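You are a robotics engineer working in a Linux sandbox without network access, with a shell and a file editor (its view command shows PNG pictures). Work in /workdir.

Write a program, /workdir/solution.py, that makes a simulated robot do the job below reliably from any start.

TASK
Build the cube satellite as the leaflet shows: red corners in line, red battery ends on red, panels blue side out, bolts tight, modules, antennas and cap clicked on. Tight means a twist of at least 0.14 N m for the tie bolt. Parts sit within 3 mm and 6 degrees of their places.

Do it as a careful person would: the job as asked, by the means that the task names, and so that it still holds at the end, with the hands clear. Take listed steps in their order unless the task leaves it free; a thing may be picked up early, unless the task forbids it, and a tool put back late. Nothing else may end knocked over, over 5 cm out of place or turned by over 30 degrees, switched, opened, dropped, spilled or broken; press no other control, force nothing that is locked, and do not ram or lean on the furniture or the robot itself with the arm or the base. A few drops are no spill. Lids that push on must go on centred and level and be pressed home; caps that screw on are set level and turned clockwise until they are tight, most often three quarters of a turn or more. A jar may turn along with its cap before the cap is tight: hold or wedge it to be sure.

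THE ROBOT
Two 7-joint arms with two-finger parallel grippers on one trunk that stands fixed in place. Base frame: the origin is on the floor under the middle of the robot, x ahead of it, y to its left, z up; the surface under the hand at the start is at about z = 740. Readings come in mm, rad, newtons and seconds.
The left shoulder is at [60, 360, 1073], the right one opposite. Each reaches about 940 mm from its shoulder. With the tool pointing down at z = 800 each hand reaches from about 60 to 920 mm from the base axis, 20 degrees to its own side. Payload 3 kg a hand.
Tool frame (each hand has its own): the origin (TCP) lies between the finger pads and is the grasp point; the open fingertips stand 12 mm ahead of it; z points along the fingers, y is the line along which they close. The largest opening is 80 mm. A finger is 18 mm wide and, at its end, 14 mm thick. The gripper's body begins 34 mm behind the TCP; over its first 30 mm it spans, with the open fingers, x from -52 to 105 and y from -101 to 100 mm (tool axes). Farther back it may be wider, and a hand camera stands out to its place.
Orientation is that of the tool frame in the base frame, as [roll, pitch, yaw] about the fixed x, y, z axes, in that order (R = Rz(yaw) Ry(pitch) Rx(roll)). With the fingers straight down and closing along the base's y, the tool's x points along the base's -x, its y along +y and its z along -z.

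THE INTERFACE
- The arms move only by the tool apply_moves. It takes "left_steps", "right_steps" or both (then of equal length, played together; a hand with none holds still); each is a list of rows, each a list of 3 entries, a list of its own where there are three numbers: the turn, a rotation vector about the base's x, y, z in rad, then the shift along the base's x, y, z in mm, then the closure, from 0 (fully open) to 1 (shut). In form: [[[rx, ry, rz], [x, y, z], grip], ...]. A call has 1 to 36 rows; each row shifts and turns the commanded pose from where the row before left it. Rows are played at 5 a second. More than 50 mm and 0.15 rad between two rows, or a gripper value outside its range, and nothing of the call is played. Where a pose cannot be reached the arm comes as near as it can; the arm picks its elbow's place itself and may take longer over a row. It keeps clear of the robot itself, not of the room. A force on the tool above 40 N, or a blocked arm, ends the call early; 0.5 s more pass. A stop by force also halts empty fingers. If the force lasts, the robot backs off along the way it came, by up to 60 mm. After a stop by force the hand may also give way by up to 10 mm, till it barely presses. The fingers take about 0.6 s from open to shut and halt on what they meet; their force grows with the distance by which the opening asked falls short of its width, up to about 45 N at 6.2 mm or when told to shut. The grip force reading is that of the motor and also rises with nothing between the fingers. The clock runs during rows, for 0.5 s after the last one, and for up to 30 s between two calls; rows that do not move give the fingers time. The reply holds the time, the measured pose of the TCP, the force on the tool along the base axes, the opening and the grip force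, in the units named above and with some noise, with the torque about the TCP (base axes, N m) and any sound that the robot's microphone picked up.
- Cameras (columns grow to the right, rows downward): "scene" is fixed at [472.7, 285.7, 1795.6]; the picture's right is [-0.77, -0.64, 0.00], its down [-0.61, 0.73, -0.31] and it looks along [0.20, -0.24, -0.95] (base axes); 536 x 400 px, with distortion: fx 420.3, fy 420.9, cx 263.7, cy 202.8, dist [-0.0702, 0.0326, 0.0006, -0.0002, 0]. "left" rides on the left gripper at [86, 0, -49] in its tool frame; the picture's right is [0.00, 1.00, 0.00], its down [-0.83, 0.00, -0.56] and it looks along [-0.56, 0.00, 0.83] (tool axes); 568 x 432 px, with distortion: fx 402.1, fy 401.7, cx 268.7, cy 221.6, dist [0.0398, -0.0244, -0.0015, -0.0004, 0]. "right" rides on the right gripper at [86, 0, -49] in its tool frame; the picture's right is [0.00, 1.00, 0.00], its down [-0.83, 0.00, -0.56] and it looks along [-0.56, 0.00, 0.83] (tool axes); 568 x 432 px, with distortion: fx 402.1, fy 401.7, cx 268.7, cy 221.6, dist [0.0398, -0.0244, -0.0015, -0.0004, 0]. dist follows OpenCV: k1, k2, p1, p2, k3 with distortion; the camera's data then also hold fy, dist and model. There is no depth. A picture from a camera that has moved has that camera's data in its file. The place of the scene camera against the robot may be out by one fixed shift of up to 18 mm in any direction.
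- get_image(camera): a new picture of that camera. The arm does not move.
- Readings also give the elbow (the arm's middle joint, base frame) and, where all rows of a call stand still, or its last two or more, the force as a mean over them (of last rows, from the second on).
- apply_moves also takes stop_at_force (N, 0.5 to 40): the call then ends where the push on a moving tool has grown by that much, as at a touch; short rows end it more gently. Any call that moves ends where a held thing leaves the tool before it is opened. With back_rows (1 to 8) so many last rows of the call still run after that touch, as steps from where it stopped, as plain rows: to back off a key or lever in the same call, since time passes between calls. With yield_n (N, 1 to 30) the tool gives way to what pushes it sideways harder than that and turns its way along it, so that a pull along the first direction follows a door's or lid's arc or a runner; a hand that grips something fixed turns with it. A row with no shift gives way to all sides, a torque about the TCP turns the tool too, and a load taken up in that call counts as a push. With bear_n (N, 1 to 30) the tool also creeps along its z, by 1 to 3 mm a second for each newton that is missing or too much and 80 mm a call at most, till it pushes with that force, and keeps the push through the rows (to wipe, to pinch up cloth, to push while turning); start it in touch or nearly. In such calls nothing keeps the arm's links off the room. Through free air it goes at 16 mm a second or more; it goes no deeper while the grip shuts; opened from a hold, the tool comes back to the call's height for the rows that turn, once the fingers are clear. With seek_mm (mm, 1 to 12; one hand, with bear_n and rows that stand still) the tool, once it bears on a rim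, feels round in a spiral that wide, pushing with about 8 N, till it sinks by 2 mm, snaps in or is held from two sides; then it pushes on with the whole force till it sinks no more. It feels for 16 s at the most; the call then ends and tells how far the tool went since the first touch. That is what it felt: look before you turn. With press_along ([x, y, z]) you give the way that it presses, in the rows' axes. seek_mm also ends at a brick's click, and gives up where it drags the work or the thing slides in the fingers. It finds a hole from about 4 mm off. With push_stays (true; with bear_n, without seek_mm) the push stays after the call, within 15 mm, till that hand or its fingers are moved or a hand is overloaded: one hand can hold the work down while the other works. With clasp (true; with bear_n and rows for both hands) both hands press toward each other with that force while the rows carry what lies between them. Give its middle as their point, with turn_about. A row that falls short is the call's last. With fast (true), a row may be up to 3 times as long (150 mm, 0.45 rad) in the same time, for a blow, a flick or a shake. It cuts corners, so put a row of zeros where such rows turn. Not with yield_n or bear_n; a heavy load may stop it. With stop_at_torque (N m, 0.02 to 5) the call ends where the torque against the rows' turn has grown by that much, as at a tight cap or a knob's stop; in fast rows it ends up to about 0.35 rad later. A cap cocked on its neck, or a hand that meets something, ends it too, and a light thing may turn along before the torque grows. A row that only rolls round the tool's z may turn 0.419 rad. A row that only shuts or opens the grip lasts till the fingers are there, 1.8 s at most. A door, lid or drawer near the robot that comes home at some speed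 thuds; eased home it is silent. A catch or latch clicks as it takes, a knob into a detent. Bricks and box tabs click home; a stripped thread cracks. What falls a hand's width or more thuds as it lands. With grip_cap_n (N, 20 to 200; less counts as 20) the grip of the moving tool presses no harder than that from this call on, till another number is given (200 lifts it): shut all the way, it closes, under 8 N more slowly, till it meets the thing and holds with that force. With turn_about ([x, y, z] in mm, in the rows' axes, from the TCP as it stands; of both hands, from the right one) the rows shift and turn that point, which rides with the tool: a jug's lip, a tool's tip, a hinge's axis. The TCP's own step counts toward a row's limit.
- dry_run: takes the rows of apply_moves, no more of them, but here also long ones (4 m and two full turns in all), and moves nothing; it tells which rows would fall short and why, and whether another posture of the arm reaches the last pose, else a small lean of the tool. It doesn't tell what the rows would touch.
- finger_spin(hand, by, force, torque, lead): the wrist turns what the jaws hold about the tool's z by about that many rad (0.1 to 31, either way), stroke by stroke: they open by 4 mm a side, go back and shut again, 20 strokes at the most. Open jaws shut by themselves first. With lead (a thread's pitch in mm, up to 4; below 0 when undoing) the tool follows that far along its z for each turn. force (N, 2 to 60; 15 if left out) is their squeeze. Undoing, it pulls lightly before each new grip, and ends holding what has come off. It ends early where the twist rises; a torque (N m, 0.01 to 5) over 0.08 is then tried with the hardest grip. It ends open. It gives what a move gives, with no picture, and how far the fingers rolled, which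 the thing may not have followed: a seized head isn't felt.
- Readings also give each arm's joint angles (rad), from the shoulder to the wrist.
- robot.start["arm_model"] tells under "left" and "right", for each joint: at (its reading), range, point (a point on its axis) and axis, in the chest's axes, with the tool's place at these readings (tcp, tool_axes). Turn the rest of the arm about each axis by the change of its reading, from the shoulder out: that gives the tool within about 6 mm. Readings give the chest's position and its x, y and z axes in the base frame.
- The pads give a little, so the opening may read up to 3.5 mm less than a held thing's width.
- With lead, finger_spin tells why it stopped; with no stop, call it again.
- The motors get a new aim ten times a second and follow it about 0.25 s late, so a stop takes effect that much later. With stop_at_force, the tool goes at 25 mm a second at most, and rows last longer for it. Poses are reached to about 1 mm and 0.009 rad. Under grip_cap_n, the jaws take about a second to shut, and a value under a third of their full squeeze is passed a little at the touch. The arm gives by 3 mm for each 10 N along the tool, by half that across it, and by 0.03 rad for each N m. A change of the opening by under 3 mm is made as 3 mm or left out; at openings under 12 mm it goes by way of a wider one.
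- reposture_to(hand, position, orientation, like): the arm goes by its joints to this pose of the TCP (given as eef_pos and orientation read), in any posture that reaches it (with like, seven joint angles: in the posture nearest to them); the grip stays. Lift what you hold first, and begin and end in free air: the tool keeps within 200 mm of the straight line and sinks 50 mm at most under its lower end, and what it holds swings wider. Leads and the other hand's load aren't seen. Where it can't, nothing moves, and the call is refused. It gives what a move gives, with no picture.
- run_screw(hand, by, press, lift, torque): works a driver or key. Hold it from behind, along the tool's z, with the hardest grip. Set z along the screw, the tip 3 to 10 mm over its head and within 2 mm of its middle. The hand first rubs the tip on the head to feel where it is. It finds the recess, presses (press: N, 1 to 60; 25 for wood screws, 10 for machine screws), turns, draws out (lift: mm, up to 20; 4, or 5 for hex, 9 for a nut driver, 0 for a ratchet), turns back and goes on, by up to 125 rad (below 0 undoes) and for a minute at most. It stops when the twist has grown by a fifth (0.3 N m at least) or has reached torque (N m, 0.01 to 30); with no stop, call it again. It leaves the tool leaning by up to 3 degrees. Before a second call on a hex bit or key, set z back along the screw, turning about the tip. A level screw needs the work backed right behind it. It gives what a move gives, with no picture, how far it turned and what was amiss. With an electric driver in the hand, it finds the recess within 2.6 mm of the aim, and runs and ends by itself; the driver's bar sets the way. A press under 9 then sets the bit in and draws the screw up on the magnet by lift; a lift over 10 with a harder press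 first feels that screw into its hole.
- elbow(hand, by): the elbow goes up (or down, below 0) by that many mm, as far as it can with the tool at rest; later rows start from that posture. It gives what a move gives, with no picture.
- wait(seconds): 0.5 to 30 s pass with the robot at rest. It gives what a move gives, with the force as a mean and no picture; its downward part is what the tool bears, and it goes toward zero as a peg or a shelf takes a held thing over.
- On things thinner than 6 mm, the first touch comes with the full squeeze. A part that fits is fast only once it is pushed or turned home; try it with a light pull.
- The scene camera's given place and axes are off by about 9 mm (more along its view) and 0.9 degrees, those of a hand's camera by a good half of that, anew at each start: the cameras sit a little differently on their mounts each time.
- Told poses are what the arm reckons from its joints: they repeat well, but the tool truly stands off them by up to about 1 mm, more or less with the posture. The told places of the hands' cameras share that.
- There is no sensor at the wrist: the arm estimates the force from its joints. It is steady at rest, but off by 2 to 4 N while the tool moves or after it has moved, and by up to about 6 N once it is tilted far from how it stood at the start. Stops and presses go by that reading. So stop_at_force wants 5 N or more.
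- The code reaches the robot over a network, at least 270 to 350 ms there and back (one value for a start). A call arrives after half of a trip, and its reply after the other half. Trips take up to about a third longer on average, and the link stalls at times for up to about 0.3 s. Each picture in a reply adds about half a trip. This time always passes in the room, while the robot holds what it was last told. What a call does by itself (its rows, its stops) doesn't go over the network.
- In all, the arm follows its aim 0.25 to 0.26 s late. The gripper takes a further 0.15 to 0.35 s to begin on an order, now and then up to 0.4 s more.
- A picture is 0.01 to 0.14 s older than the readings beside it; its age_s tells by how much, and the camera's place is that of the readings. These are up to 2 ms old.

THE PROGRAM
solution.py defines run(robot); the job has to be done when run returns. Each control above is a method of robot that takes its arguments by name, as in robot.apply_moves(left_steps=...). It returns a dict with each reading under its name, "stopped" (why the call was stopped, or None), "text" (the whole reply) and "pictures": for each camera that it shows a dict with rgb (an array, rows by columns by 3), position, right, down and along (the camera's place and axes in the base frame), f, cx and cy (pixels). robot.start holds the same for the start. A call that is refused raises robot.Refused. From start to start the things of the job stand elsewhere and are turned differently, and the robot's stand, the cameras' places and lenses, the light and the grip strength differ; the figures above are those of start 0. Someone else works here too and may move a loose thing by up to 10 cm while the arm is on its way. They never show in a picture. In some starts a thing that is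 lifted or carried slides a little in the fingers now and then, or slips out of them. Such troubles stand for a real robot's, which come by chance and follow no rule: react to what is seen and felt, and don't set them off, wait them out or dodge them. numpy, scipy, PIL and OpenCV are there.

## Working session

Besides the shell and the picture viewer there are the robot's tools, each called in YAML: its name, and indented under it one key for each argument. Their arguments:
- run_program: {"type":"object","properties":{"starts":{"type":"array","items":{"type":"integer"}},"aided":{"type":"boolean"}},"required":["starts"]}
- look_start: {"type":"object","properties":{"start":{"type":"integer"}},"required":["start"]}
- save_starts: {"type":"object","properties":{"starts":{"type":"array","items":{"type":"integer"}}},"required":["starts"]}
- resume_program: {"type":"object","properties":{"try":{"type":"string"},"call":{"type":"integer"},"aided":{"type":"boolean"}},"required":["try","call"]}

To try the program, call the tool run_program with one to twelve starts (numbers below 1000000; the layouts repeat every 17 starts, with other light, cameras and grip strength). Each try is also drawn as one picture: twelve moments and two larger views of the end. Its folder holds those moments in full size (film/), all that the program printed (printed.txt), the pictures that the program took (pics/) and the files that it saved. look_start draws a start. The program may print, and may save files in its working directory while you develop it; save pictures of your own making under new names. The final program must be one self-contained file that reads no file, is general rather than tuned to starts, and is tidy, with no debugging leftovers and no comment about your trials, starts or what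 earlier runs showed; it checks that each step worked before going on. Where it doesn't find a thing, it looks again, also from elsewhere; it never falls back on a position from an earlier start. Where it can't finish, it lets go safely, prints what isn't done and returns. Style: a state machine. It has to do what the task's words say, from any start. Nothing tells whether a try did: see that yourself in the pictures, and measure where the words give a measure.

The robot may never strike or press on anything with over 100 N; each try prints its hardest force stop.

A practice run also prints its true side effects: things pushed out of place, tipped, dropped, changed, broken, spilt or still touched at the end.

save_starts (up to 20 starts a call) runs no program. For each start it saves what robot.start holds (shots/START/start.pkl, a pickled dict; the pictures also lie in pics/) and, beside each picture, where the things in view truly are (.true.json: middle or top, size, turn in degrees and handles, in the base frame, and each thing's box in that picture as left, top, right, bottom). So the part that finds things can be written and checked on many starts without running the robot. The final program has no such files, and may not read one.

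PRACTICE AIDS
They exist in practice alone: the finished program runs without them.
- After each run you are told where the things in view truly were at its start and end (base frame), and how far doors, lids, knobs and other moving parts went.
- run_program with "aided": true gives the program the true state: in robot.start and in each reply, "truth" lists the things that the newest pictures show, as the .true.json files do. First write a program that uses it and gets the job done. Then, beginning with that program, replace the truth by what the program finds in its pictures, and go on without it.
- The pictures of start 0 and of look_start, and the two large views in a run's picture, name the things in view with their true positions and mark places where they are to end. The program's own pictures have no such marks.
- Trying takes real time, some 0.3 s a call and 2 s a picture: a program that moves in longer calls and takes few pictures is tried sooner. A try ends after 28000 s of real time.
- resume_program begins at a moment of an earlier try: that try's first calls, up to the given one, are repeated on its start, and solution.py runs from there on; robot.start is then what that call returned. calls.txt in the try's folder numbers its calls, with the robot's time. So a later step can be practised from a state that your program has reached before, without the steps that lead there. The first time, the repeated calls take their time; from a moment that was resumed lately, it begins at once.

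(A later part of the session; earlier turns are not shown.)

```bash
cd /workdir && cat src/f_world.py src/g_hands.py
```

```text
# ------------------------------------------------------- world and planning

HOVER = 45.0
# hand is the tool's pose at the pick, spin the part's turn at its place.
Move = namedtuple('Move', 'cost arm grip hand spin place')
NO_MOVE = Move(np.inf, None, None, None, None, None)


def least_costly(moves):
    return min(moves, key=lambda move: move.cost)


class Ground:
    """The highest points of the things, for keeping the hand above them."""

    def __init__(self, scene, floor=TABLE):
        points = np.vstack([np.zeros((0, 3))] + [placed(where, shape.skin) for shape, where in scene])
        points = points[np.argsort(-points[:, 2])]
        self.points = points[np.unique(np.round(points[:, :2]) @ (1, 1e4), return_index=True)[1]]
        self.floor = floor

    def lift(self, body, where, margin):
        """How far a body has to rise to be above everything."""
        bottom, middle = body.lowest(where) - margin, placed(where, body.centre)
        near = self.points[self.points[:, 2] > bottom]
        near = near[norm(near[:, :2] - middle[:2], axis=1) < body.radius + 2 * margin]
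        hits = body.first_hit(placed(inv(where), near), where[2, :3], margin)
        return max(self.floor - bottom, -hits.min(initial=np.inf))

    def hand_lift(self, hand, opening, finger_margin, palm_margin):
        return max(self.lift(fingers(round(opening, 1)), hand, finger_margin), self.lift(PALM, hand, palm_margin))

    def crowding(self, hand, opening):
        """The cost of coming down to a pose of the hand; endless where it would touch."""
        if self.hand_lift(hand, opening, 0.2, 5) > 0:
            return np.inf
        return (1.5 * (self.lift(PALM, hand, 8) > 0)
                + 1.5 * (self.lift(fingers(round(opening, 1)), shifted(hand, -1.5 * UP), 0.2) > 0)
                + 0.5 * (self.lift(fingers(round(opening + 6, 1)), hand, 0.2) > 0))

    def headroom(self, hand, opening, load):
        """How far the hand has to rise to pass; load is a shape with its pose in the hand, or None."""
        return max(self.hand_lift(hand, opening, 12, 15), self.lift(load[0], hand @ load[1], 12) if load else -np.inf)

    def route(self, arm, goal, load):
        """Poses that lead to a goal just high enough."""
        way = [arm.aim] + arm.between(arm.aim, goal, 30)
        heights = np.array([hand[2, 3] for hand in way])
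        lifts = [self.headroom(hand, arm.opening, load) for hand in way]
        clear = np.maximum(heights, maximum_filter1d(heights + lifts, 3))
        clear = np.minimum(np.maximum.accumulate(clear), np.maximum.accumulate(clear[::-1])[::-1])
        way = [shifted(hand, UP * lift) for hand, lift in zip(way, clear - heights)]
        return way + [way[-1], goal] if clear[-1] > heights[-1] + 1 else way


class World:
    """All things and what is known of their poses."""

    def __init__(self):
        shapes = Catalogue()
        kind = kinds(shapes)
        self.jig, self.pads = Thing('jig', shapes.jig), shapes.pads
        self.holders = [
            Holder('cradle', shapes.cradle, kind['cell'], CELL_SLOTS, 5, 0, ('teal', 950),
                   (0.3, 2, 0.03, 0.002, 0.002, 0.01)),
            Holder('bolt block', shapes.bolt_block, kind['bolt'], BOLT_SLOTS, 40, 10, ('dark', 400), LEANING),
            Holder('antenna stand', shapes.antenna_stand, kind['antenna'], ANTENNA_SLOTS, 9, 0, ('yellow', 250),
                   (0.3, 0.3, 0.1, 0.03, 0.03, 0.001)),
            Holder('panel rack', shapes.panel_rack, kind['panel'], PANEL_SLOTS, 12, 0, ('dark', 4000),
                   (0.08, 2, 0.08, 0.005, 0.05, 0.005))]
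        counts = {holder.holds.name: len(holder.slots) for holder in self.holders}
        self.parts = [Thing(name, kind[name].shape, kind[name]) for name in kind for _ in range(counts.get(name, 1))]
        self.things = [self.jig] + self.holders + self.parts
        self.places = leaflet(self.jig, {part.name: part for part in self.parts})
        self.calibrated, self.area = False, None

    @property
    def surveyed(self):
        return self.area is not None

    def holder_of(self, part):
        return next((holder for holder in self.holders if holder.holds is part.kind), None)

    def scene(self, *without):
        return [(thing.shape, thing.pose) for thing in self.things if thing.pose is not None and thing not in without]

    def anchor(self, picture, host, *loose):
        """Corrects where a picture was taken by how a holder, or the jig with its storeys, shows in it.

        loose are things in the way, as shapes with rough poses. Gives the arm's error at that pose.
        """
        things = [host] if host in self.holders else [self.jig] + [
            part for part in self.parts if part.place and part.name.endswith(('deck', 'plate'))]
        shape, where = stacked(*(thing.shape for thing in things)), things[0].pose
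        picture.hiders += [(*thing, 1.5) for thing in loose]
        fit = track([picture], shape, where, self.scene(*things), FIXED)
        error = (fit.pose[:3, 3] - where[:3, 3]) * confirms(fit, shape, where)
        picture.taken_from(shifted(picture.hand, -error))
        return error

    def ground(self, *without):
        """Until all things are found, the hand stays above the tallest there could be."""
        return Ground(self.scene(*without), TABLE if self.surveyed else TABLE + 125)

    def is_vacant(self, shape, where, *without):
        """Whether a shape at this pose would be clear of the insides of the known things."""
        points, inside = placed(where, 0.9 * shape.skin[::5] + 0.1 * shape.centre), 0
        for other, other_where in self.scene(*without):
            local = placed(inv(other_where), points)
            if norm(local.mean(0) - other.centre) < other.radius + shape.radius:
                twin = other is shape and norm(local.mean(0) - shape.skin.mean(0)) < 12
                inside += twin + (other.colour_at(local) != '').mean()
        return inside < 0.2

    def find_in(self, pictures, kind):
        """The pose of a stray part, or None. It may lie on the table, lean on something or lie on top of it."""
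        shape, scene = kind.shape, self.scene()
        for rests, options in ((kind.rests, {}), (kind.leanings, {'freedom': LOOSE}), (kind.rests, {'split': True}),
                               (kind.rests, {'freedom': LOOSE, 'levels': TABLE + np.arange(4, 125, 11)})):
            fits = search(pictures, shape, rests, scene, **options)
            for fit in [fit for fit in fits if self.is_vacant(shape, fit.pose)][:3]:
                freer = track(pictures, shape, fit.pose, scene, LOOSE)
                fit = right_way_up(pictures, shape, freer if merit(freer) > merit(fit) + 0.08 else fit, scene)
                if is_sure(fit, shape) and fit.count > 0.3 * len(shape.edge) and self.is_vacant(shape, fit.pose):
                    return fit.pose
        return None

    def leaflet_risk(self, hands):
        """The cost of hand poses that reach to where the leaflet may lean, behind the jig."""
        corners = (hands @ np.transpose([(112, 0, -42, 1), (0, 101, -34, 1), (0, -101, -34, 1)]))
        beyond = corners[..., 0, :] - self.jig.pose[0, 3] - 135 - 0.55 * (corners[..., 2, :] - TABLE)
        return np.clip(beyond.max(-1) / 20, 0, 1)

    def mark_area(self):
        """Notes an outline within which there surely is table: that of the things found on it."""
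        self.area = cv2.convexHull(np.float32(Ground(self.scene()).points[:, :2]))

    def is_on_table(self, shape, spot):
        return cv2.pointPolygonTest(self.area, tuple(map(float, spot[:2])), True) > 0.4 * shape.radius

    def free_spots(self, part):
        """A few spots on the table with room for a part and a hand."""
        grid = itertools.product(*map(np.arange, self.area.min((0, 1)), self.area.max((0, 1)), (20, 20)))
        grid = np.array([spot for spot in grid if self.is_on_table(part.shape, spot)])
        points = self.ground(part).points[::4]
        needed = np.maximum(part.shape.radius, 75 * (points[:, 2] > TABLE + 36))
        room = np.array([(norm(points[:, :2] - spot, axis=1) - needed).min() for spot in grid])
        score = np.minimum(room, 70) - 0.12 * norm(grid - self.jig.pose[:2, 3], axis=1) - 0.1 * grid[:, 0]
        spots = []
        for index in np.argsort(-score):
            if room[index] > 5 and all(norm(grid[index] - spot) > 90 for spot in spots):
                spots.append(grid[index])
        return spots[:4]


class Planner:
    """Chooses arm and grip for a part, and a stop on the way where no grip serves for both ends."""

    def __init__(self, world, arms, part, barred, ignored=None, rough=False):
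        self.world, self.arms, self.part, self.barred = world, arms, part, barred
        self.kind = Kind(part.name, part.shape, rough_grips(part.shape, part.pose)) if rough else part.kind
        self.all_hands = self.kind.spins @ np.reshape([grip.hand for grip in self.kind.grips], (-1, 1, 4, 4))
        self.ground, self.spots, self.crowdings = world.ground(part, ignored), world.free_spots(part), {}

    def strain(self, arm, hands, rise):
        return arm.strain(hands, rise) + self.world.leaflet_risk(hands)

    def cheapest(self, hands, strains, opening):
        """The least cost among some poses of the hand, and the index of that pose."""
        best = np.inf, None
        for index in np.argsort(strains):
            if strains[index] >= best[0]:
                break
            key = hands[index].tobytes(), opening
            if key not in self.crowdings:
                self.crowdings[key] = self.ground.crowding(hands[index], opening)
            if strains[index] + self.crowdings[key] < best[0]:
                best = strains[index] + self.crowdings[key], index
        return best

    def direct(self, start, place):
        """The best move from a pose of the part to a place."""
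        picks, puts = start @ self.all_hands, place.above(place.release) @ self.all_hands
        options = []
        for arm in self.arms:
            here, there = self.strain(arm, picks, HOVER), self.strain(arm, puts, place.mouth - place.release + 15)
            for k, grip in enumerate(self.kind.grips):
                extra = grip.cost + 0.3 * arm.parked + 3 * self.barred[arm.side, grip.hand.tobytes()]
                options.append((extra + here[k].min() + there[k].min(), extra, arm, k, here[k], there[k]))
        best = NO_MOVE
        for least, extra, arm, k, here, there in sorted(options, key=lambda option: option[0]):
            if least >= best.cost:
                break
            grip = self.kind.grips[k]
            pick_cost, i = self.cheapest(picks[k], here, grip.opening)
            put_cost, j = self.cheapest(puts[k], there + pick_cost, grip.width + 1.5)
            if extra + put_cost < best.cost:
                spin = self.kind.spins[j] @ inv(self.kind.spins[i])
                best = Move(extra + put_cost, arm, grip, picks[k, i], spin, place)
        return best

    def holder_stops(self):
        others = [part.pose[:3, 3] for part in self.world.parts if part is not self.part and part.pose is not None]
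        holder = self.world.holder_of(self.part)
        return [place for slot in (holder.slots if holder else ()) for place in slot
                if all(norm(place.pose[:3, 3] - other) > 12 for other in others)]

    def table_stops(self, rest, tips=()):
        """Places on the table in a way of lying. A part set down tipped, but well short of its balance, falls flat."""
        def middle(pitch, roll):
            return placed(self.kind.lying(at(pitch=pitch, roll=roll) @ rest), self.kind.shape.centre)[2]

        rest = shifted(rest, -placed(rest, self.kind.shape.centre))
        tipped = [at()] + [at(pitch=pitch, roll=roll) for tip in tips for pitch, roll in ((tip, 0), (0, tip))
                           if middle(1.4 * pitch, 1.4 * roll) > middle(1.3 * pitch, 1.3 * roll)]
        return [Place(self.kind, None, self.kind.lying(at(*spot, 0, yaw) @ tip @ rest, TABLE), 0)
                for spot in self.spots for yaw in range(0, 360, 45) for tip in tipped]

    def by_way_of(self, start, stops, places):
        best = NO_MOVE
        for stop in stops:
            first = self.direct(start, stop)
            if first.cost + 2 < best.cost:
                total = first.cost + 2 + min(self.direct(stop.pose, place).cost for place in places)
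                best = least_costly([best, first._replace(cost=total)])
        return best

    def righting(self, start):
        """A move that lays a fallen part down nearer to its usual way up."""
        def askew(where):
            return np.degrees(np.arccos(np.clip(where[2, :3] @ self.kind.rests[0][2, :3], -1, 1)))

        rests = [rest for rest in self.kind.rests if askew(rest) < askew(start) - 30]
        stops = self.holder_stops() or [
            stop for rest in rests for stop in self.table_stops(rest, (-12, 12, -24, 24))]
        moves = [self.direct(start, stop) for stop in stops if askew(start) > 20]
        return min(moves, key=lambda move: move.cost + (askew(move.place.pose) / 20 if move.place else 0),
                   default=NO_MOVE)

    def moves_aside(self):
        """The moves that take the part to a free spot and leave it the same way up, the best first."""
        moves = [self.direct(self.part.pose, stop) for stop in self.table_stops(self.part.kind.flat(self.part.pose))]
        return sorted((move for move in moves if move.arm), key=lambda move: move.cost)

    def can_pick(self, where):
        options = [*zip(self.kind.grips, where @ self.all_hands),
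                   *((grip, where @ grip.hand[None]) for grip in rough_grips(self.part.shape, where))]
        return any(np.isfinite(self.cheapest(hands, self.strain(arm, hands, HOVER), grip.opening)[0])
                   for arm in self.arms for grip, hands in options)

    def fingers_on_part(self):
        """Arms with poses in which their shut fingers rest on the part, the easiest first."""
        shape, start = self.part.shape, self.part.pose
        alone, middle = Ground([(shape, start)]), placed(start, shape.centre)
        spots = [middle] + [0.6 * point + 0.4 * middle for point in placed(start, shape.skin[::len(shape.skin) // 6])]
        hands = [tool(*spot, yaw, lean) @ at(z=-12) for spot in spots for yaw in ANY_TURN for lean in (0, -15, 15, -30, 30)]
        hands = np.array([shifted(hand, UP * alone.lift(fingers(0), hand, 0)) for hand in hands])
        options = [(strain + hand[2, 3] / 10, arm, hand) for arm in self.arms
                   for strain, hand in zip(self.strain(arm, hands, HOVER), hands) if np.isfinite(strain)]
        return [(arm, hand) for _, arm, hand in sorted(options, key=lambda option: option[0])
                if self.ground.hand_lift(hand, 0, 0.2, 6) < 0]

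    def drags(self):
        """Yields arm, hand and a shift that drag the part to where it lies free and a grip gets at it."""
        shape, flat, touches = self.part.shape, self.kind.flat(self.part.pose), self.fingers_on_part()
        climb = self.ground.lift(shape, flat, 0) + 1
        for length, yaw in itertools.product((30, 50, 75, 105, 140, 180), ANY_TURN):
            way = np.linspace(0, length * at(yaw=yaw)[:3, 0], length // 12)[1:]
            end = shifted(flat, way[-1])
            if (self.world.is_on_table(shape, placed(end, shape.centre)) and self.ground.lift(shape, end, 4) < 4.1
                    and all(self.ground.lift(shape, shifted(flat, by), 0) < climb for by in way) and self.can_pick(end)):
                for arm, hand in touches:
                    if np.isfinite(arm.strain(shifted(hand, way[-1]))) and all(
                            self.ground.hand_lift(shifted(hand, by), 0, 0.2, 8) < 0 for by in way):
                        yield arm, hand, way[-1]

    def plan(self, start, places):
        """The next move that brings the part from a pose nearer to one of the places."""
        move = least_costly(self.direct(start, place) for place in places)
        if move.arm is None:
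            move = self.by_way_of(start, self.holder_stops() or self.table_stops(self.kind.rests[0]), places)
        return move if move.arm else self.righting(start)

    def with_part_held(self, arm, held, width, places):
        """The best place and turn for a part as it sits in the fingers."""
        best = NO_MOVE
        for place in places:
            hands = place.above(place.release) @ self.kind.spins @ inv(held)
            cost, k = self.cheapest(hands, self.strain(arm, hands, place.mouth - place.release + 15), width + 1.5)
            if cost < best.cost:
                best = NO_MOVE._replace(cost=cost, spin=self.kind.spins[k], place=place)
        return best

    def working_pose(self, hands, opening):
        """The arm and the pose among these that suit best for working on the part."""
        options = [(*self.cheapest(hands, self.strain(arm, hands, 25) + 0.7 * arm.parked, opening), arm)
                   for arm in self.arms]
        cost, index, arm = min(options, key=lambda option: option[0])
        if index is None:
            raise Mishap(f'no hand gets at the {self.part.name}')
        return arm, hands[index]


# ------------------------------------------------------ moving and looking

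class Hands:
    """Both arms. One works at a time, while the other waits at its side."""

    def __init__(self, robot, world):
        self.world = world
        self.arms = [Arm(robot, 'left'), Arm(robot, 'right')]

    def park(self, arm):
        if not arm.parked:
            arm.move(*self.world.ground().route(arm, arm.home, None))
            arm.parked = True

    def take_turn(self, arm):
        for other in self.arms:
            if other is not arm:
                self.park(other)
        self.arm = arm

    def travel(self, arm, goal, opening, load=None, step=40):
        self.take_turn(arm)
        arm.parked, arm.opening = False, opening
        ground = self.world.ground()
        if arm.is_wound_up() and not load:
            arm.move(*ground.route(arm, tool(*(arm.shoulder + (540, 0, -20))), None))
            arm.unwind()
        arm.move(*ground.route(arm, goal, load), step=step)

    def view(self, arm, target, distance, side, lean):
        """A picture of a point from about the wished view, or None where the arm cannot get there."""
        ground, (x, y, _) = self.world.ground(), target - arm.shoulder
        for farther, flatter in sorted(itertools.product(range(5), range(6)), key=sum):
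            hand = tool(yaw=np.degrees(np.arctan2(y, x)) + side, lean=lean - 8 * flatter)
            hand = shifted(hand, target - placed(hand @ arm.mount, (0, 0, distance + 25 * farther)))
            if arm.slack(hand) > 12 and arm.strain(hand) < 4 and ground.hand_lift(hand, OPEN, 20, 20) < 0:
                self.travel(arm, hand, OPEN)
                return arm.look()
        return None

    def views_of(self, target, distance, sides=(0, 65, -65)):
        """Yields pictures of a point from several sides."""
        arm = min(self.arms, key=lambda arm: norm(target - arm.shoulder) + 100 * arm.parked)
        for side in sides:
            picture = self.view(arm, target, distance, side, 12)
            if picture:
                yield picture

    def sweep(self):
        """Yields pictures of the whole table, each round from another side."""
        near = ((650, 130), (650, 370), (840, 370), (840, 130))
        wide = ((620, 20), (620, 260), (620, 500), (820, 520), (900, 280), (820, 20))
        for side, spots in ((0, near), (50, wide), (-50, wide)):
            for arm in sorted(self.arms, key=lambda arm: arm.parked):
                for x, y in spots:
                    picture = self.view(arm, np.array([x, arm.sign * y, TABLE]), 310, -side * arm.sign, 10)
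                    if picture:
                        yield picture
```

```bash
cd /workdir && cat src/e_parts.py; ls runs | tail -20
```

```text
# ------------------------------------------------------------------- parts

# hand is the tool's pose in the part's frame. A rough grip lets the part square up between the jaws.
# For a thin grip the fingertips go down to what the part lies on.
Grip = namedtuple('Grip', 'hand width opening cost rough thin', defaults=[False, False])
HALF_TURN = (0, 180)
ANY_TURN = range(0, 360, 15)
# The shut fingers with the lower side of their tips on a point, and the fingers around a bolt's head.
PUSHES = np.array([tool(yaw=yaw, lean=lean) @ at(6 * np.sign(lean), 0, -12)
                   for yaw in ANY_TURN for lean in (0, -8, 8, -14, 14, -20, 20)])
TURNING = np.array([tool(z=114, yaw=yaw, lean=lean) for yaw in ANY_TURN for lean in (0, -2.5, -5)])


def grips(frame, leans, width, opening, cost=0.0, back=None):
    """Grips that close along the frame's y and lean about it, the camera on either side.

    The fingertips end level with the frame or, given back, the pads are that far behind its origin.
    A raised camera is preferred: it sees best where a part stands over its place.
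    """
    result = []
    for yaw, lean in itertools.product(HALF_TURN, leans):
        hand, angle = tool(yaw=yaw, lean=lean), np.radians(lean)
        hand = hand @ at(z=-3.5 - (back or 0))
        if back is None:
            hand = shifted(hand, UP * (8.5 * np.cos(angle) + 8.75 * abs(np.sin(angle))))
        result.append(Grip(frame @ hand, width, opening, cost + (0.4 - lean / 40) * (lean < 0)))
    return result


def rough_grips(shape, where):
    """Grips from above on a small part just as it lies, squarely or not, by its middle or near an end."""
    points, middle, options = placed(where, shape.skin), placed(where, shape.centre), []
    for yaw, along, depth in itertools.product(range(0, 180, 15), (0, -18, 18), (13, 8)):
        frame = at(*middle[:2], 0, yaw) @ at(along)
        x, y, z = placed(inv(frame), points).T
        level = max(z[abs(x) < 9].max(initial=0) - depth, TABLE + 2)
        spanned, pinched = y[abs(x) < 9], y[(abs(x) < 9) & (z > level + 2)]
        if min(x.max(), -x.min()) > 6 and len(pinched) and np.ptp(pinched) > np.ptp(spanned) - 0.7:
            frame = inv(where) @ frame @ at(0, (spanned.min() + spanned.max()) / 2, level)
            options.append((round(np.ptp(spanned)), frame, abs(along) / 20 + 8 / depth))
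    least = min([width for width, _, _ in options] + [45])
    return [grip._replace(rough=True) for width, frame, cost in options if width < least + 20
            for grip in grips(frame, (0, -15, 15, -30, 30, -42, 42), width, width + 8, cost + (width - least) / 15)]


class Kind:
    """A kind of part: how it is gripped, which turns leave it the same and how it can lie on the table.

    ways_up are pairs of pitch and roll, the usual one first.
    """

    def __init__(self, name, shape, all_grips, spins=(at(),), ways_up=((0, 0),), clicks=False):
        self.name, self.shape, self.grips, self.clicks = name, shape, all_grips, clicks
        self.spins, self.is_round = np.array(spins), len(spins) > 2
        self.rests = [self.lying(at(pitch=pitch, roll=roll)) for pitch, roll in ways_up]
        self.leanings = [self.lying(at(pitch=tip) @ at(yaw=yaw) @ rest)
                         for rest in self.rests[1:] or self.rests for tip in (18, 36, 54, 72) for yaw in range(0, 360, 45)]

    def lying(self, where, level=0.0):
        return shifted(where, UP * (level - self.shape.lowest(where)))

    def flat(self, where):
        """The nearest pose in which the part rests on the table. It does not stay on end if it can lie."""
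        rests = self.rests[1:] if self.shape.radius > 35 and self.rests[1:] else self.rests
        up = max(((rest @ spin)[2, :3] for rest in rests for spin in self.spins), key=lambda up: up @ where[2, :3])
        axes = Rotation.align_vectors([UP], [where[:3, :3] @ up])[0].as_matrix() @ where[:3, :3]
        return self.lying(pose(placed(where, self.shape.centre) - axes @ self.shape.centre, axes), TABLE)

    def levelled(self, where):
        """The same pose; a round part on its side is rolled until its x is level."""
        if not self.is_round or abs(where[2, 2]) > 0.7:
            return where
        x = unit(np.cross(UP, where[:3, 2]))
        return pose(where[:3, 3], np.transpose([x, np.cross(where[:3, 2], x), where[:3, 2]]))

    def unspun(self, where, before):
        """A newly fitted pose, or its twin that is turned most like the pose before."""
        if not self.is_round:
            return min(where @ self.spins, key=lambda twin: apart(twin, before)[1])
        return pose(where[:3, 3], turn(np.cross(before[:3, 2], where[:3, 2])) @ before[:3, :3])

    def apart(self, a, b):
        """The shift of the middle from pose b to a and the angle between them, but for the part's symmetry."""
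        shift = placed(a, self.shape.centre) - placed(b, self.shape.centre)
        if self.is_round:
            return shift, tilt_of(inv(a) @ b)
        return shift, min(apart(a, b @ spin)[1] for spin in self.spins)


def kinds(shapes):
    slight, any_way = (0, -10, 10, -20, 20), [*range(-180, 180, 10), -25, 25, -35, 35]
    steep = (0, -6, 6, -12, 12, -18, 18, -24, 24, -30, 30, -36, 36, -42, 42)
    sink = grips(at(12, 0, 9.5, 90), slight, 20, 32) + grips(at(20, 0, 12), steep, 36, 39, 1.2)
    block = grips(at(z=10), any_way, 30, 44, back=6) + grips(at(z=10, yaw=90), any_way, 16, 30, 1.5, back=6.5)
    lying = at(roll=-90) @ at(z=-5.5)
    sides = ((0, 0), (90, 0), (0, 90), (0, 180))
    two_ways, all_round = ([at(yaw=yaw) for yaw in yaws] for yaws in (HALF_TURN, ANY_TURN))
    upright = grips(at(z=71), steep, 70.4, 77, back=0) + grips(at(0, 0, 60, 90), steep, 2, 14, 0.5)
    fallen = [grip._replace(thin=True) for side in (1, -1) for z in (73, 57, 42)
              for grip in grips(at(-0.5 * side, 0, z, 0, 90 * side), (0, -15, 15, -30, 30, 40, 47), 70.4, 79, 1)]
    return {kind.name: kind for kind in (
        Kind('yellow deck', shapes.yellow, grips(at(0, 0, 6.5, 90), slight + (-30, 30), 11.8, 28)),
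        Kind('green deck', shapes.green, sink),
        Kind('blue deck', shapes.blue, sink),
        Kind('top plate', shapes.top, [grip for yaw in range(-60, 61, 15)
                                       for grip in grips(at(0, 0, 7.2, yaw), steep, 23.6, 40)]),
        Kind('orange module', shapes.orange, block, two_ways, sides, clicks=True),
        Kind('purple module', shapes.purple, block, two_ways, sides, clicks=True),
        Kind('cell', shapes.cell, grips(lying @ at(yaw=90), slight, 18, 30) + grips(lying, (0,), 64, 74, 0.5),
             all_round, ((0, 90),)),
        Kind('panel', shapes.panel, upright + fallen, (at(), at(z=82.8, roll=180)), ((0, 0), (90, 0), (-90, 0))),
        Kind('bolt', shapes.bolt, grips(at(z=98.5), steep[:9], 19.4, 30)
             + grips(at(z=105.5), (-40, 40), 19.4, 34, 2, back=6), all_round, ((0, 0), (0, 86))),
        Kind('cap', shapes.cap, grips(at(z=8), any_way, 29, 44, back=5.5), all_round,
             ((0, 0), (0, 180), (0, 90)), clicks=True),
        Kind('antenna', shapes.antenna, grips(at(z=37), steep[:11], 4, 22)
             + grips(at(z=11), (-44, 44), 13.4, 24, 2, back=9), all_round, ((0, 0), (0, 90)), clicks=True))}


class Thing:
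    """A part, a holder or the jig. Its pose is None while it is held or not found."""

    def __init__(self, name, shape, kind=None):
        self.name, self.shape, self.kind = name, shape, kind
        self.pose = self.last_seen = self.place = None
        self.fast, self.turned = False, 0.0

    def seen_at(self, where):
        self.pose = self.kind.levelled(where) if self.kind else where
        self.last_seen = placed(where, self.shape.centre)


class Place:
    """Where a part can go: seat is its pose in the host's frame, or in the base frame.

    The part begins to enter at mouth, is surely in at inside and is let go at release, all heights above the seat.
    """

    def __init__(self, kind, host, seat, mouth, release=0.0, aside=0.0):
        self.kind, self.host, self.seat = kind, host, seat
        self.mouth, self.release, self.aside = mouth, release, aside
        self.inside = min((mouth + release) / 2 + 0.6 * kind.clicks, release + 8)
        self.leeway = THREAD + 2 if kind.name == 'bolt' else 1.8

    @property
    def pose(self):
        return self.host.pose @ self.seat if self.host else self.seat

    def above(self, height):
        """The part's pose on its way in."""
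        return shifted(self.pose, UP * height + self.aside * self.pose[:3, 0])

    def height_of(self, part):
        """How high a part stands above the seat, or None if it has not entered."""
        shift, angle = self.kind.apart(part.pose, self.pose)
        entered = norm(shift[:2]) < 2.5 + 0.05 * shift[2] and angle < 6 and shift[2] < self.mouth - 1
        return shift[2] if entered else None


class Holder(Thing):
    """A fixture that holds the parts of one kind at the start. play is their freedom in a slot."""

    def __init__(self, name, shape, kind, slots, mouth, release, patch, play):
        super().__init__(name, shape)
        self.holds, self.full, self.play = kind, filled(shape, kind.shape, slots, *patch), play
        self.rest = pose(axes=slots[0][:3, :3])
        self.slots = [[Place(kind, self, pose(slot[:3, 3]) @ at(yaw=yaw) @ self.rest, mouth, release)
                       for yaw in HALF_TURN] for slot in slots]

    def seat_of(self, part):
        """The pose of the seat in which a part stands, or None."""
        for place in itertools.chain(*self.slots):
            shift, angle = part.kind.apart(part.pose, place.pose)
            if norm(shift) < 8 and angle < 10:
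                return part.kind.unspun(place.pose, part.pose)
        return None


def leaflet(jig, parts):
    """The places of the parts, in the order of the leaflet."""
    yellow, green, blue, top, orange, purple, cell, panel, bolt, cap, antenna = (parts[name] for name in (
        'yellow deck', 'green deck', 'blue deck', 'top plate', 'orange module', 'purple module',
        'cell', 'panel', 'bolt', 'cap', 'antenna'))
    storey, socket = at(z=STOREY), at(-26, 0, 3.5)
    return [
        Place(yellow.kind, jig, at(), 5),
        *(Place(cell.kind, yellow, at(29.5 * side, 0, 12, roll=90), 14, 9.5, 1.5 * side) for side in (1, -1)),
        Place(green.kind, yellow, storey, 4.5),
        Place(orange.kind, green, socket, 5.5, 2),
        Place(blue.kind, green, storey, 4.5),
        Place(purple.kind, blue, socket, 5.5, 2),
        *(Place(panel.kind, blue, at(yaw=yaw) @ at(-SLOT, 0, -2 * STOREY), 3 * STOREY, 36)
          for yaw in (-90, 180, 0, 90)),
        Place(top.kind, blue, storey, 4.5),
        *(Place(bolt.kind, top, at(HOLE * a, HOLE * b, -89), 95, 20) for a, b in CORNERS),
        Place(cap.kind, top, at(z=10), 11.5),
        *(Place(antenna.kind, top, at(x, 0, 6), 8) for x in (PEG, -PEG))]


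032_start22
032_start24
032_start25
032_start26
032_start27
032_start29
032_start35
033_start101
033_start102
033_start103
033_start104
033_start105
033_start106
033_start107
033_start108
033_start109
033_start110
033_start111
033_start112
034_start101
```

```bash
cd /workdir && cat dev/nom.py; cat dev/lg.py; cat dev/hooks.py
```

```text
"""nom.py: nominal plans for all layouts"""
src=open('/workdir/dev/mc.py').read(); exec(src[:src.index("\nif __name__=='__main__'")])
def hs(T): return '(y%.0f l%.0f)' % (np.degrees(np.arctan2(-T[1, 0] - T[0, 1], T[1, 1] - T[0, 0])), (180 - tilt_of(T)) * -np.sign(T[2, 0] * -1 or 1))
for layout in map(int,sys.argv[1:]):
    for idx in range(19):
        if layout and idx not in (0,3,4,5,6,11,16): continue
        w,arms,part,pl=stage(layout,idx)
        parts=[p for p in w.parts if p.kind is pl.kind and not p.place]
        mv,part=min(((Planner(w,arms,p,Counter()).plan(p.pose,[pl]),p) for p in parts),key=lambda x:x[0].cost)
        if mv.arm is None: print(layout,idx,part.name,'NONE'); continue
        print(layout,idx,part.name,mv.arm.side,'w',mv.grip.width,hs(mv.hand),hs(mv.place.above(mv.place.release)@mv.spin@inv(part.pose)@mv.hand),'FINAL' if mv.place is pl else 'RELAY','cost %.1f'%mv.cost,flush=True)
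import sys,re
# lg.py run from_pattern [n] [-v]: condensed log
run,pat=sys.argv[1:3]; n=int(sys.argv[3]) if len(sys.argv)>3 else 60; v='-v' in sys.argv
L=open(f'/workdir/runs/{run}/out.txt' if not run.startswith('tmp') else f'/workdir/{run}/out.txt').read().split('\n')
i=int(pat) if pat.isdigit() else next(i for i,l in enumerate(L) if re.search(pat,l)); out=[]
for k,l in enumerate(L[i:],i):
    l=re.sub(r'stops so far: \d+, the hardest at \d+ N ?','',l); l=re.sub(r'stopped in row (\d+) \(\w+ hand\): the force on the tool changed.*',r'TOUCH row \1',l); l=re.sub(r' cpu\d+ rt\d+','',l); l=re.sub(r' \d+\.\ds$','',l)
    if not v and (l.strip().startswith('#') and not re.search('TOUCH|heard|stopped|spin|twist|reach|look',l)): continue
    if l[:1].isupper(): l='%d %s'%(k,l)
    out.append(re.sub(r' +',' ',l)[:190])
    if len(out)>=n: break
print('\n'.join(out))


# ---- development hooks
import pickle, time, traceback, sys
np.set_printoptions(precision=2, suppress=True, linewidth=220)
OUT = open(DEV.get('out', 'out.txt'), 'w'); T00 = time.time(); NOW = dict(t=0, call=0, truth=[], job=None); FITS = []; LOOKS = []
def P(*a): print(*a, file=OUT, flush=True)
def ps(T): return 'None' if T is None else '(%.1f %.1f %.1f y%.1f t%.1f)' % (*T[:3, 3], yaw_of(T), tilt_of(T))
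def hs(T): return '(%.1f %.1f %.1f y%.0f l%.0f)' % (*T[:3, 3], np.degrees(np.arctan2(-T[1, 0] - T[0, 1], T[1, 1] - T[0, 0])), (180 - tilt_of(T)) * -np.sign(T[2, 0] * -1 or 1))
def name_of(shape):
    w = NOW['job'].world
    for t in w.things:
        if t.shape is shape: return t.name
        if getattr(t, 'full', None) is shape: return t.name + '+'
class Spy:
    def __init__(s, robot): s.robot, s.start, s.Refused = robot, robot.start, robot.Refused
    def __getattr__(s, name):
        def f(**kw):
            NOW['call'] += 1
            r = getattr(s.robot, name)(**kw)
            NOW['t'] = r.get('time', NOW['t']) or NOW['t']
            t = r.get('truth')
            if t: NOW['truth'] = t.get('things', []) if isinstance(t, dict) else t
            extra = [l[:150] for l in r['text'].split('\n') if not l.startswith(('left_', 'right_', 'time', 'chest')) and 'joints allow' not in l and l.strip()]
            if name in ('apply_moves', 'finger_spin'):
                h = kw.get('hand') or ('left' if 'left_steps' in kw else 'right')
                T = pose(r[h + '_eef_pos'] + NOW['job'].hands.arms[h == 'right'].bias, Rotation.from_euler('xyz', r[h + '_orientation']).as_matrix())
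                P('      #%d %s n%d%s %s gap %.1f gf %.0f F %s' % (NOW['call'], h[0], len(kw.get(h + '_steps', [])), ' f%g' % kw['stop_at_force'] if 'stop_at_force' in kw else '', hs(T), r[h + '_finger_gap'], r[h + '_gripper_force'], np.round(r[h + '_contact_force']).astype(int).tolist()), *(['q', np.round(r[h + '_joint angles'], 1)] if len(kw.get(h + '_steps', [])) > 12 else []), *extra)
            elif name == 'reposture_to': P('      #%d REPOSTURE' % NOW['call'], r[kw['hand'] + '_joint angles']); NOW.setdefault('mishaps', []).append('unwind')
            elif name == 'dry_run' and 'every row' not in r['text']: P('      #%d dry' % NOW['call'], r['text'][:200])
            return r
        return f
_look = Arm.look
def look(s):
    p = _look(s); p.info = dict(call=NOW['call'], side=s.side, hand=p.hand, gain=s.gain, gap=s.gap)
    LOOKS.append(dict(p.info, camera=p.camera)); P('      #%d look %s %s' % (NOW['call'], s.side[0], hs(p.hand))); return p
Arm.look = look
DEPTH = [0]
def logged(name):
    inner = globals()[name]
    def f(pictures, shape, where, scene, *a, **kw):
        DEPTH[0] += 1; t = time.process_time()
        try: r = inner(pictures, shape, where, scene, *a, **kw)
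        finally: DEPTH[0] -= 1
        if not DEPTH[0] and pictures:
            fits = r if name == 'search' else [r]
            if name != 'refine' or DEV.get('refine'):
                for g in fits[:2]: P('    [%d] %s %s %s e%.2f c%.2f n%d%s %.1fs' % (len(FITS), name, name_of(shape), ps(g.pose), g.edges, g.colour, g.count, '' if name == 'search' else ' d%s' % (g.pose[:3, 3] - where[:3, 3]).round(1), time.process_time() - t))
            FITS.append(dict(f=name, pics=[dict(getattr(p, 'info', {}), camera=p.camera) for p in pictures], shape=name_of(shape), where=where, scene=[(name_of(s), T) for s, T in scene], a=a, kw=kw, fits=[tuple(g) for g in fits[:3]]))
        return r
    globals()[name] = f
for _n in ('track', 'search', 'refine'): logged(_n)
_in_fingers = in_fingers
def in_fingers(pictures, shape, expected, scene):
    DEPTH[0] += 1; t = time.process_time(); r = _in_fingers(pictures, shape, expected, scene); DEPTH[0] -= 1
    g = judge(pictures, shape, r, []); h = pictures[0].hand; c = unit(h[:3, 1] * (1, 1, 0)); fr = pose(h[:3, 3], np.transpose([np.cross(c, UP), c, UP])); L = inv(fr) @ r @ inv(expected) @ fr
    P('    [%d] track %s inhand d%s a%s e%.2f n%d %.1fs' % (len(FITS), name_of(shape), L[:3, 3].round(1), np.degrees(turn_of(L[:3, :3])).round(1), g.edges, g.count, time.process_time() - t))
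    FITS.append(dict(f='track', pics=[dict(p.info, camera=p.camera, hand=p.hand) for p in pictures], shape=name_of(shape), where=expected, scene=[], fits=[tuple(g)])); return r
SNAPS = {}; AK = 'mount bias gain parked aim opening shoulder home first_joints'.split()
def snapshot(s):
    w = s.world
    return pickle.loads(pickle.dumps(dict(call=NOW['call'], area=w.area, things=[(t.pose, t.last_seen, w.places.index(t.place) if t.place else None, t.fast, t.turned) for t in w.things], todo=[w.places.index(p) for p in s.todo],
                arms=[{k: getattr(a, k) for k in AK} for a in s.hands.arms], arm=s.hands.arms.index(s.hands.arm))))
def restore(s, d):
    w = s.world; w.calibrated = True; w.area = d.get('area'); NOW['call'] = d['call']; s.todo = [w.places[i] for i in d['todo']]; s.hands.arm = s.hands.arms[d['arm']]
    for t, (t.pose, t.last_seen, i, t.fast, t.turned) in ((t, v) for t, v in zip(w.things, d['things'])): t.place = None if i is None else w.places[i]
    for a, v in zip(s.hands.arms, d['arms']): a.__dict__.update(v); a.read(a.robot.start); a.aim = a.pose
    if w.area is None: w.mark_area()
    if w.area.ndim == 2: w.area = cv2.convexHull(np.float32(w.area))
    if DEV.get('only'): s.todo = [w.places[i] for i in DEV['only']]
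    if DEV.get('rehost'): DEV['rehost'](s)
    s.find_jig = s.choose
_step = Job.step
def step(s, state):
    P('%s t%.0f cpu%.0f rt%.0f tries %g' % (state.__name__.upper(), NOW['t'], time.process_time(), time.time() - T00, s.tries), s.part.name if s.part else '')
    if state == s.tighten and DEV.get('notight'):
        for b in s.loose_bolts: b.fast = True; b.seen_at(shifted(b.pose, 4 * UP))
        return s.choose
    before = s.mishap; nxt = _step(s, state); n = state.__name__
    if s.mishap is not before: P('  !! MISHAP', type(s.mishap).__name__, s.mishap); NOW.setdefault('mishaps', []).append('%s:%s' % (s.part.name if s.part else '', str(s.mishap)[:45]))
    if n == 'calibrate':
        for a in s.hands.arms: P('  mount', a.side, a.mount[:3, 3] - MOUNT[:3, 3], 1000 * turn_of(MOUNT[:3, :3].T @ a.mount[:3, :3]), 'jig', ps(s.world.jig.pose), 'bias', a.bias)
    if n == 'take_stock':
        for t in s.world.things: P('  ', t.name, ps(t.pose))
        if DEV.get('only'):
            s.todo = [p for i, p in enumerate(s.world.places) if i in DEV['only']]
            if DEV.get('rehost'): DEV['rehost'](s)
    if nxt == s.approach: m = s.move; P('  plan', s.part.name, ps(s.part.pose), m.arm.side, 'cost %.1f' % m.cost, 'w', m.grip.width, 'pick', hs(m.hand), 'put', hs(m.place.above(m.place.release) @ m.spin @ inv(s.part.pose) @ m.hand), 'to', ps(m.place.pose), 'FINAL' if m.place in s.todo else 'RELAY')
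    if n in ('pick', 'align') and s.held is not None: P('  held', ps(s.arm.pose @ s.held), 'in hand', (s.held @ np.append(s.part.shape.centre, 1))[:3], 'feeler', s.feeler)
    if n == 'drag': P('  dragged to', s.part.last_seen)
    if n == 'seat': P('  seat ->', getattr(nxt, '__name__', None))
    if n == 'lower' and s.held is not None:
        P('  lowered', 'BLOCKED' if nxt != s.release else 'in', 'h %.1f' % (s.arm.pose[2, 3] - s.hand_at(0)[2, 3]))
        if nxt != s.release: b = NOW.setdefault('blocked', {}); k = s.part.name.split()[0]; b[k] = b.get(k, 0) + 1
    if n in ('check', 'locate', 'tighten') and s.part.pose is not None:
        pl = s.part.place or (s.move.place if s.move else None)
        P('  rests', ps(s.part.pose), *(('vs seat', *[np.round(v, 1) for v in s.part.kind.apart(s.part.pose, pl.pose)]) if pl else ()), 'fast', s.part.fast)
    if n in ('approach', 'align', 'check', 'locate') and s.part.last_seen is not None:
        c = s.part.last_seen if s.held is None else placed(s.arm.pose @ s.held, s.part.shape.centre)
        l = [t for t in NOW['truth'] if s.part.name.split()[0] in t['name']]
        if l: t = min(l, key=lambda t: norm(t['centre'] - c)); P('  truth', t['centre'], t['yaw'], t['tilt'], 'mine', c.round(1))
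    if n in ('choose', 'finish') and DEV.get('save', True): pickle.dump(FITS, open('fits.pkl', 'wb')); pickle.dump(SNAPS, open('snaps.pkl', 'wb'))
    if nxt == s.choose and s.held is None: SNAPS[NOW['call']] = snapshot(s); P('  snap', NOW['call'])
    if DEV.get('after'): nxt = DEV['after'](s, n, nxt)
    return nxt
Job.step = step
def run(robot):
    spy = Spy(robot)
    if 'snap' in DEV:
        spy.start = dict(robot.wait(seconds=0.5), pictures={h: dict(rgb=np.ones((2, 2, 3))) for h in ('left', 'right')}, arm_model={h: dict(point=[[0, 0, 0]]) for h in ('left', 'right')}); spy.start['chest position'] = [0, 0, 0]
    job = NOW['job'] = Job(spy)
    if 'snap' in DEV: restore(job, pickle.loads(DEV['snap'])); NOW['call'] += 1
    try: job.run()
    except Exception: P(traceback.format_exc()); print('CRASH', traceback.format_exc()[-300:])
    if DEV.get('save', True): pickle.dump(FITS, open('fits.pkl', 'wb'))
    if DEV.get('save', True): pickle.dump(dict(looks=LOOKS, things=[(t.name, t.pose) for t in job.world.things]), open('looks.pkl', 'wb'))
    print('t%.0f rt%.0f' % (NOW['t'], time.time() - T00), 'blocked', NOW.get('blocked'), '| mishaps', dict(__import__('collections').Counter(NOW.get('mishaps', []))))
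```

```bash
cd /workdir && cat src/d_arm.py; ls runs/034_start101; wc -l runs/034_start101/printed.txt
```

```text
# -------------------------------------------------------------------- arms

OPEN = 80.0
PALM = Body([box(21, 101, (-110, -34)), box((-52, 0), 17, (-82, -45)), box((0, 112), 18, (-85, -42)),
             rod(0, 0, 46, (-207, -110)), rod(0, 0, 65, (-280, -150))])
TABLE_COLOUR = np.array([1, 0.97, 0.91])


class Mishap(Exception):
    """A step did not go as planned."""


class Slip(Mishap):
    """The part has left the fingers."""


class Arm:
    """One arm with its fingers and its camera."""

    def __init__(self, robot, side):
        self.robot, self.side = robot, side
        self.sign = 1 if side == 'left' else -1
        self.shoulder = np.add(robot.start['chest position'], robot.start['arm_model'][side]['point'][0])
        self.home = tool(*(self.shoulder + (575, 190 * self.sign, -70)))
        self.mount, self.bias = MOUNT, np.zeros(3)
        self.read(robot.start)
        self.aim, self.opening, self.first_joints = self.pose, OPEN, self.joints
        self.parked = self.clicked = False
        gain = TABLE_COLOUR / np.median(robot.start['pictures'][side]['rgb'].reshape(-1, 3), axis=0).clip(1)
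        self.gain = gain / gain.mean()

    def read(self, reply):
        axes = Rotation.from_euler('xyz', reply[f'{self.side}_orientation']).as_matrix()
        self.pose = pose(reply[f'{self.side}_eef_pos'] + self.bias, axes)
        self.gap, self.push = reply[f'{self.side}_finger_gap'], norm(reply[f'{self.side}_contact_force'])
        self.joints, self.stopped, self.text = reply[f'{self.side}_joint angles'], reply['stopped'], reply['text']

    def call(self, control, **arguments):
        try:
            self.read(getattr(self.robot, control)(**arguments))
        except self.robot.Refused as refusal:
            raise Mishap(f'{control} was refused: {refusal}') from refusal
        self.clicked |= bool(re.search('heard.*(snap|click)', self.text))

    def correct_by(self, shift):
        """Adds a shift to all readings of the hand's place from now on."""
        self.bias, self.pose, self.aim = self.bias + shift, shifted(self.pose, shift), shifted(self.aim, shift)

    def look(self):
        raw = self.robot.get_image(camera=self.side)['pictures'][self.side]
        return Picture(raw, self.pose, self.mount, self.gain, self.gap)

    def slack(self, hands):
        """How many mm of reach are left at these poses of the hand."""
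        along = hands[..., :3, 2]
        wrist = hands[..., :3, 3] - 207 * along - self.shoulder
        axial = (wrist * along).sum(-1)
        return 719 - np.hypot(axial, norm(wrist - axial[..., None] * along, axis=-1) - 88)

    def roll(self, hands):
        """The hand's yaw as the wrist can take it, and how far that is from the middle of its range."""
        wrist = hands[..., :3, 3] - 207 * hands[..., :3, 2] - self.shoulder
        middle = np.degrees(np.arctan2(wrist[..., 1], wrist[..., 0])) - 45 * self.sign
        yaw = np.degrees(np.arctan2(-hands[..., 1, 0] - hands[..., 0, 1], hands[..., 1, 1] - hands[..., 0, 0]))
        roll = (yaw - middle + 180) % 360 - 180
        return middle + roll, roll

    def strain(self, hands, rise=0.0):
        """How awkward these poses are, also when raised; endless where they are out of reach."""
        slack = np.minimum(self.slack(hands), self.slack(shifted(hands, UP * rise)))
        yaw, roll = self.roll(hands)
        lean = 180 - tilt_of(hands)
        strain = ((lean / 30) ** 2 + np.maximum(20 - slack, 0) / 10 + np.maximum(abs(roll) - 135, 0) / 25
                  + 0.15 * (1 - np.cos(np.radians(yaw))))
        return np.where((slack > 5) & (abs(roll) < 163) & (lean < 55), strain, np.inf)

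    def between(self, a, b, step, angle=0.14):
        """Evenly spaced poses after a and up to b."""
        ends = []
        for hand in (a, b):
            yaw = self.roll(hand)[0]
            lean = turn_of(hand[:3, :3] @ tool(yaw=yaw)[:3, :3].T)
            ends.append(np.r_[hand[:3, 3], lean, yaw])
        change = ends[1] - ends[0]
        turns = norm(change[3:6]) + abs(np.radians(change[6]))
        count = int(np.ceil(max(norm(change[:3]) / step, turns / angle, 1)))
        return [pose(mix[:3], turn(mix[3:6]) @ tool(yaw=mix[6])[:3, :3])
                for mix in np.linspace(*ends, count + 1)[1:]]

    def rows(self, way, step, angle=0.145):
        poses = [self.aim]
        for goal in way:
            poses += self.between(poses[-1], goal, step, angle)
        return [[turn_of(b[:3, :3] @ a[:3, :3].T).tolist(), (b[:3, 3] - a[:3, 3]).tolist(), 1 - self.opening / OPEN]
                for a, b in zip(poses, poses[1:])]

    def reaches(self, *way):
        rows = self.rows(way, 250, 0.7)
        try:
            return 'fall short' not in self.robot.dry_run(**{f'{self.side}_steps': rows})['text']
        except self.robot.Refused:
            return True

    def move(self, *way, step=40, force=None):
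        """Goes through the poses. With a force it may end at a touch, and tells whether it did."""
        rows = self.rows(way + way[-1:], step)
        options = {'stop_at_force': force} if force else {}
        for first in range(0, len(rows), 36):
            self.call('apply_moves', **{f'{self.side}_steps': rows[first:first + 36]}, **options)
            if self.stopped:
                self.aim = self.pose
                if 'left the tool' in self.stopped:
                    raise Slip(self.stopped)
                if force and 'force' in self.stopped:
                    return True
                raise Mishap(self.stopped)
        miss, angle = apart(way[-1], self.pose)
        if self.push > 9 or force and miss > 2.5 and 'out of reach' not in self.text:
            self.aim = way[-1]
            if force:
                return True
        else:
            self.aim = self.pose if miss > 2.5 else halfway(way[-1], self.pose)
        if miss > 6 or angle > 4:
            raise Mishap('the hand did not arrive')
        return False

    def is_wound_up(self):
        """Whether the shoulder's joints have run far round, so that they may come to their ends."""
        return abs(self.joints[1]) > 0.3 and max(abs(self.joints[0]), abs(self.joints[2])) > 1.9

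    def unwind(self):
        """Takes a posture like the first one, with the hand where it is."""
        angles = Rotation.from_matrix(self.aim[:3, :3]).as_euler('xyz')
        self.call('reposture_to', hand=self.side, position=(self.aim[:3, 3] - self.bias).tolist(),
                  orientation=angles.tolist(), like=list(self.first_joints))
        self.aim = self.pose

    def rise(self, by, step=25):
        self.move(shifted(self.aim, UP * by), step=step)

    def wipe(self, shift, force):
        """Moves sideways while it bears down on what it touches."""
        rows = self.rows([shifted(self.aim, shift)], 6)
        self.call('apply_moves', **{f'{self.side}_steps': rows}, bear_n=force, press_along=[0, 0, -1])
        self.aim = self.pose

    def jaws(self, opening):
        self.opening = opening
        self.call('apply_moves', **{f'{self.side}_steps': [[[0, 0, 0], [0, 0, 0], 1 - opening / OPEN]] * 3})
        if self.stopped:
            self.aim = self.pose

    def spin(self, by, torque, pitch):
        """Turns a bolt clockwise with the fingers. Tells how far, and whether it came tight."""
        self.call('finger_spin', hand=self.side, by=by, force=15, torque=torque, lead=pitch)
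        self.aim, self.opening = self.pose, min(self.gap, OPEN)
        rolled = re.search(r'rolled: (-?[\d.]+)', self.text)
        return float(rolled[1]) if rolled else 0.0, 'rose to the torque' in self.text


calls.txt
film
film.png
fits.pkl
looks.pkl
out.txt
pics
printed.txt
snaps.pkl
solution.py
3 runs/034_start101/printed.txt
```

```bash
cd /workdir && grep -n "plan\|MISHAP\|snap \|dragged\|FORCED\|forced" runs/034_start101/out.txt | cut -c1-210 | head -70; echo; grep -n "plan panel" runs/033_start101/out.txt | cut -c1-210
```

```text
2:  plan panel (820.4 -216.3 743.9 y0.2 t0.2) right cost 4.2 w 2 pick (820.1 -218.5 818.8 y-90 l36) put (767.9 145.9 872.9 y180 l36) to (770.0 145.9 762.0 y-90.1 t0.0) FINAL
20:  FORCED DROP (668.8 -150.2 776.0 y43.9 t32.9)
21:  !! MISHAP Slip forced
24:  snap 287
38:  snap 293
40:  plan panel (667.2 -165.5 741.0 y64.6 t89.9) right cost 7.4 w 70.4 pick (596.2 -190.3 755.4 y-161 l40) put (802.0 99.4 873.2 y-0 l-50) to (816.3 99.4 762.0 y179.9 t0.0) FINAL
44:  !! MISHAP Mishap the hand did not arrive
48:  snap 297
50:  plan panel (667.2 -165.5 741.0 y64.6 t89.9) left cost 7.6 w 70.4 pick (596.2 -190.3 755.4 y-161 l40) put (802.0 99.4 873.2 y-0 l-50) to (816.3 99.4 762.0 y179.9 t0.0) FINAL
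103:  snap 326
112:  snap 330
114:  plan panel (820.1 -124.3 744.0 y0.2 t0.2) right cost 7.2 w 70.4 pick (819.5 -124.4 818.5 y-180 l6) put (819.7 -216.4 818.4 y-180 l6) to (820.4 -216.3 743.9 y0.2 t0.2) RELAY
132:  FORCED DROP (630.3 -193.3 764.3 y0.1 t0.8)
133:  !! MISHAP Slip forced
136:  snap 342
150:  snap 348
152:  plan panel (636.8 -191.3 741.1 y106.9 t90.0) left cost 9.3 w 70.4 pick (561.6 -198.7 755.1 y-174 l47) put (769.8 67.1 873.6 y-90 l-43) to (769.8 53.1 762.0 y89.9 t0.0) FINAL
188:  snap 369
197:  snap 373
199:  plan panel (868.4 -216.2 744.1 y0.2 t0.2) right cost 7.9 w 70.4 pick (867.4 -216.3 818.5 y-180 l12) put (819.4 -216.4 818.3 y-180 l12) to (820.4 -216.3 743.9 y0.2 t0.2) RELAY
219:  FORCED DROP (775.1 -215.5 835.7 y0.2 t0.3)
220:  !! MISHAP Slip forced
223:  snap 386
242:  snap 392
245:  plan panel (868.1 -124.2 744.2 y0.2 t0.2) right cost 7.3 w 70.4 pick (866.8 -124.3 818.5 y-180 l18) put (819.0 -216.4 818.2 y-180 l18) to (820.4 -216.3 743.9 y0.2 t0.2) RELAY
262:  FORCED DROP (630.6 -193.0 764.3 y0.3 t1.1)
263:  !! MISHAP Slip forced
266:  snap 403
280:  snap 409
282:  plan panel (626.4 -190.7 741.1 y86.8 t90.0) right cost 10.2 w 70.4 pick (550.9 -187.4 755.2 y178 l47) put (769.9 131.8 873.6 y90 l-43) to (770.0 145.9 762.0 y-90.1 t0.0) FINAL
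318:  snap 430
328:  snap 435
332:  !! MISHAP Mishap no grip takes the panel to its place
333:  dragged to [ 834.87 -213.3   760.54]
336:  snap 436
355:  snap 443
359:  !! MISHAP Mishap no grip takes the panel to its place
360:  dragged to [ 834.36 -213.81  760.79]
363:  snap 444
381:  snap 450
385:  !! MISHAP Mishap no grip takes the panel to its place
386:  dragged to [ 834.33 -213.66  761.08]
389:  snap 451
408:  snap 457
412:  !! MISHAP Mishap no grip takes the panel to its place
413:  dragged to [ 834.15 -213.53  761.47]

579:  plan panel (820.4 -216.3 743.9 y0.2 t0.2) right cost 4.2 w 2 pick (820.1 -218.5 818.8 y-90 l36) put (767.9 145.9 872.9 y180 l36) to (770.0 145.9 762.0 y-90.1 t0.0) FINAL
623:  plan panel (820.1 -124.3 744.0 y0.2 t0.2) right cost 9.8 w 70.4 pick (819.5 -124.4 818.5 y-180 l6) put (820.5 -216.4 818.4 y0 l6) to (820.4 -216.3 743.9 y-179.8 t0.2) RELAY
656:  plan panel (820.4 -216.3 743.9 y-179.8 t0.2) right cost 5.9 w 70.4 pick (818.1 -216.4 817.7 y-180 l36) put (814.2 99.4 871.8 y180 l36) to (816.3 99.4 762.0 y179.9 t0.0) FINAL
698:  plan panel (868.1 -124.2 744.2 y0.2 t0.2) right cost 3.5 w 70.4 pick (866.4 -124.3 818.4 y-180 l24) put (769.8 51.6 872.2 y-90 l24) to (769.8 53.1 762.0 y89.9 t0.0) FINAL
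741:  plan panel (868.4 -216.2 744.1 y0.2 t0.2) right cost 0.9 w 70.4 pick (867.4 -216.3 818.5 y-180 l12) put (722.8 99.5 872.4 y180 l12) to (723.5 99.5 762.0 y-0.1 t0.0) FINAL
```

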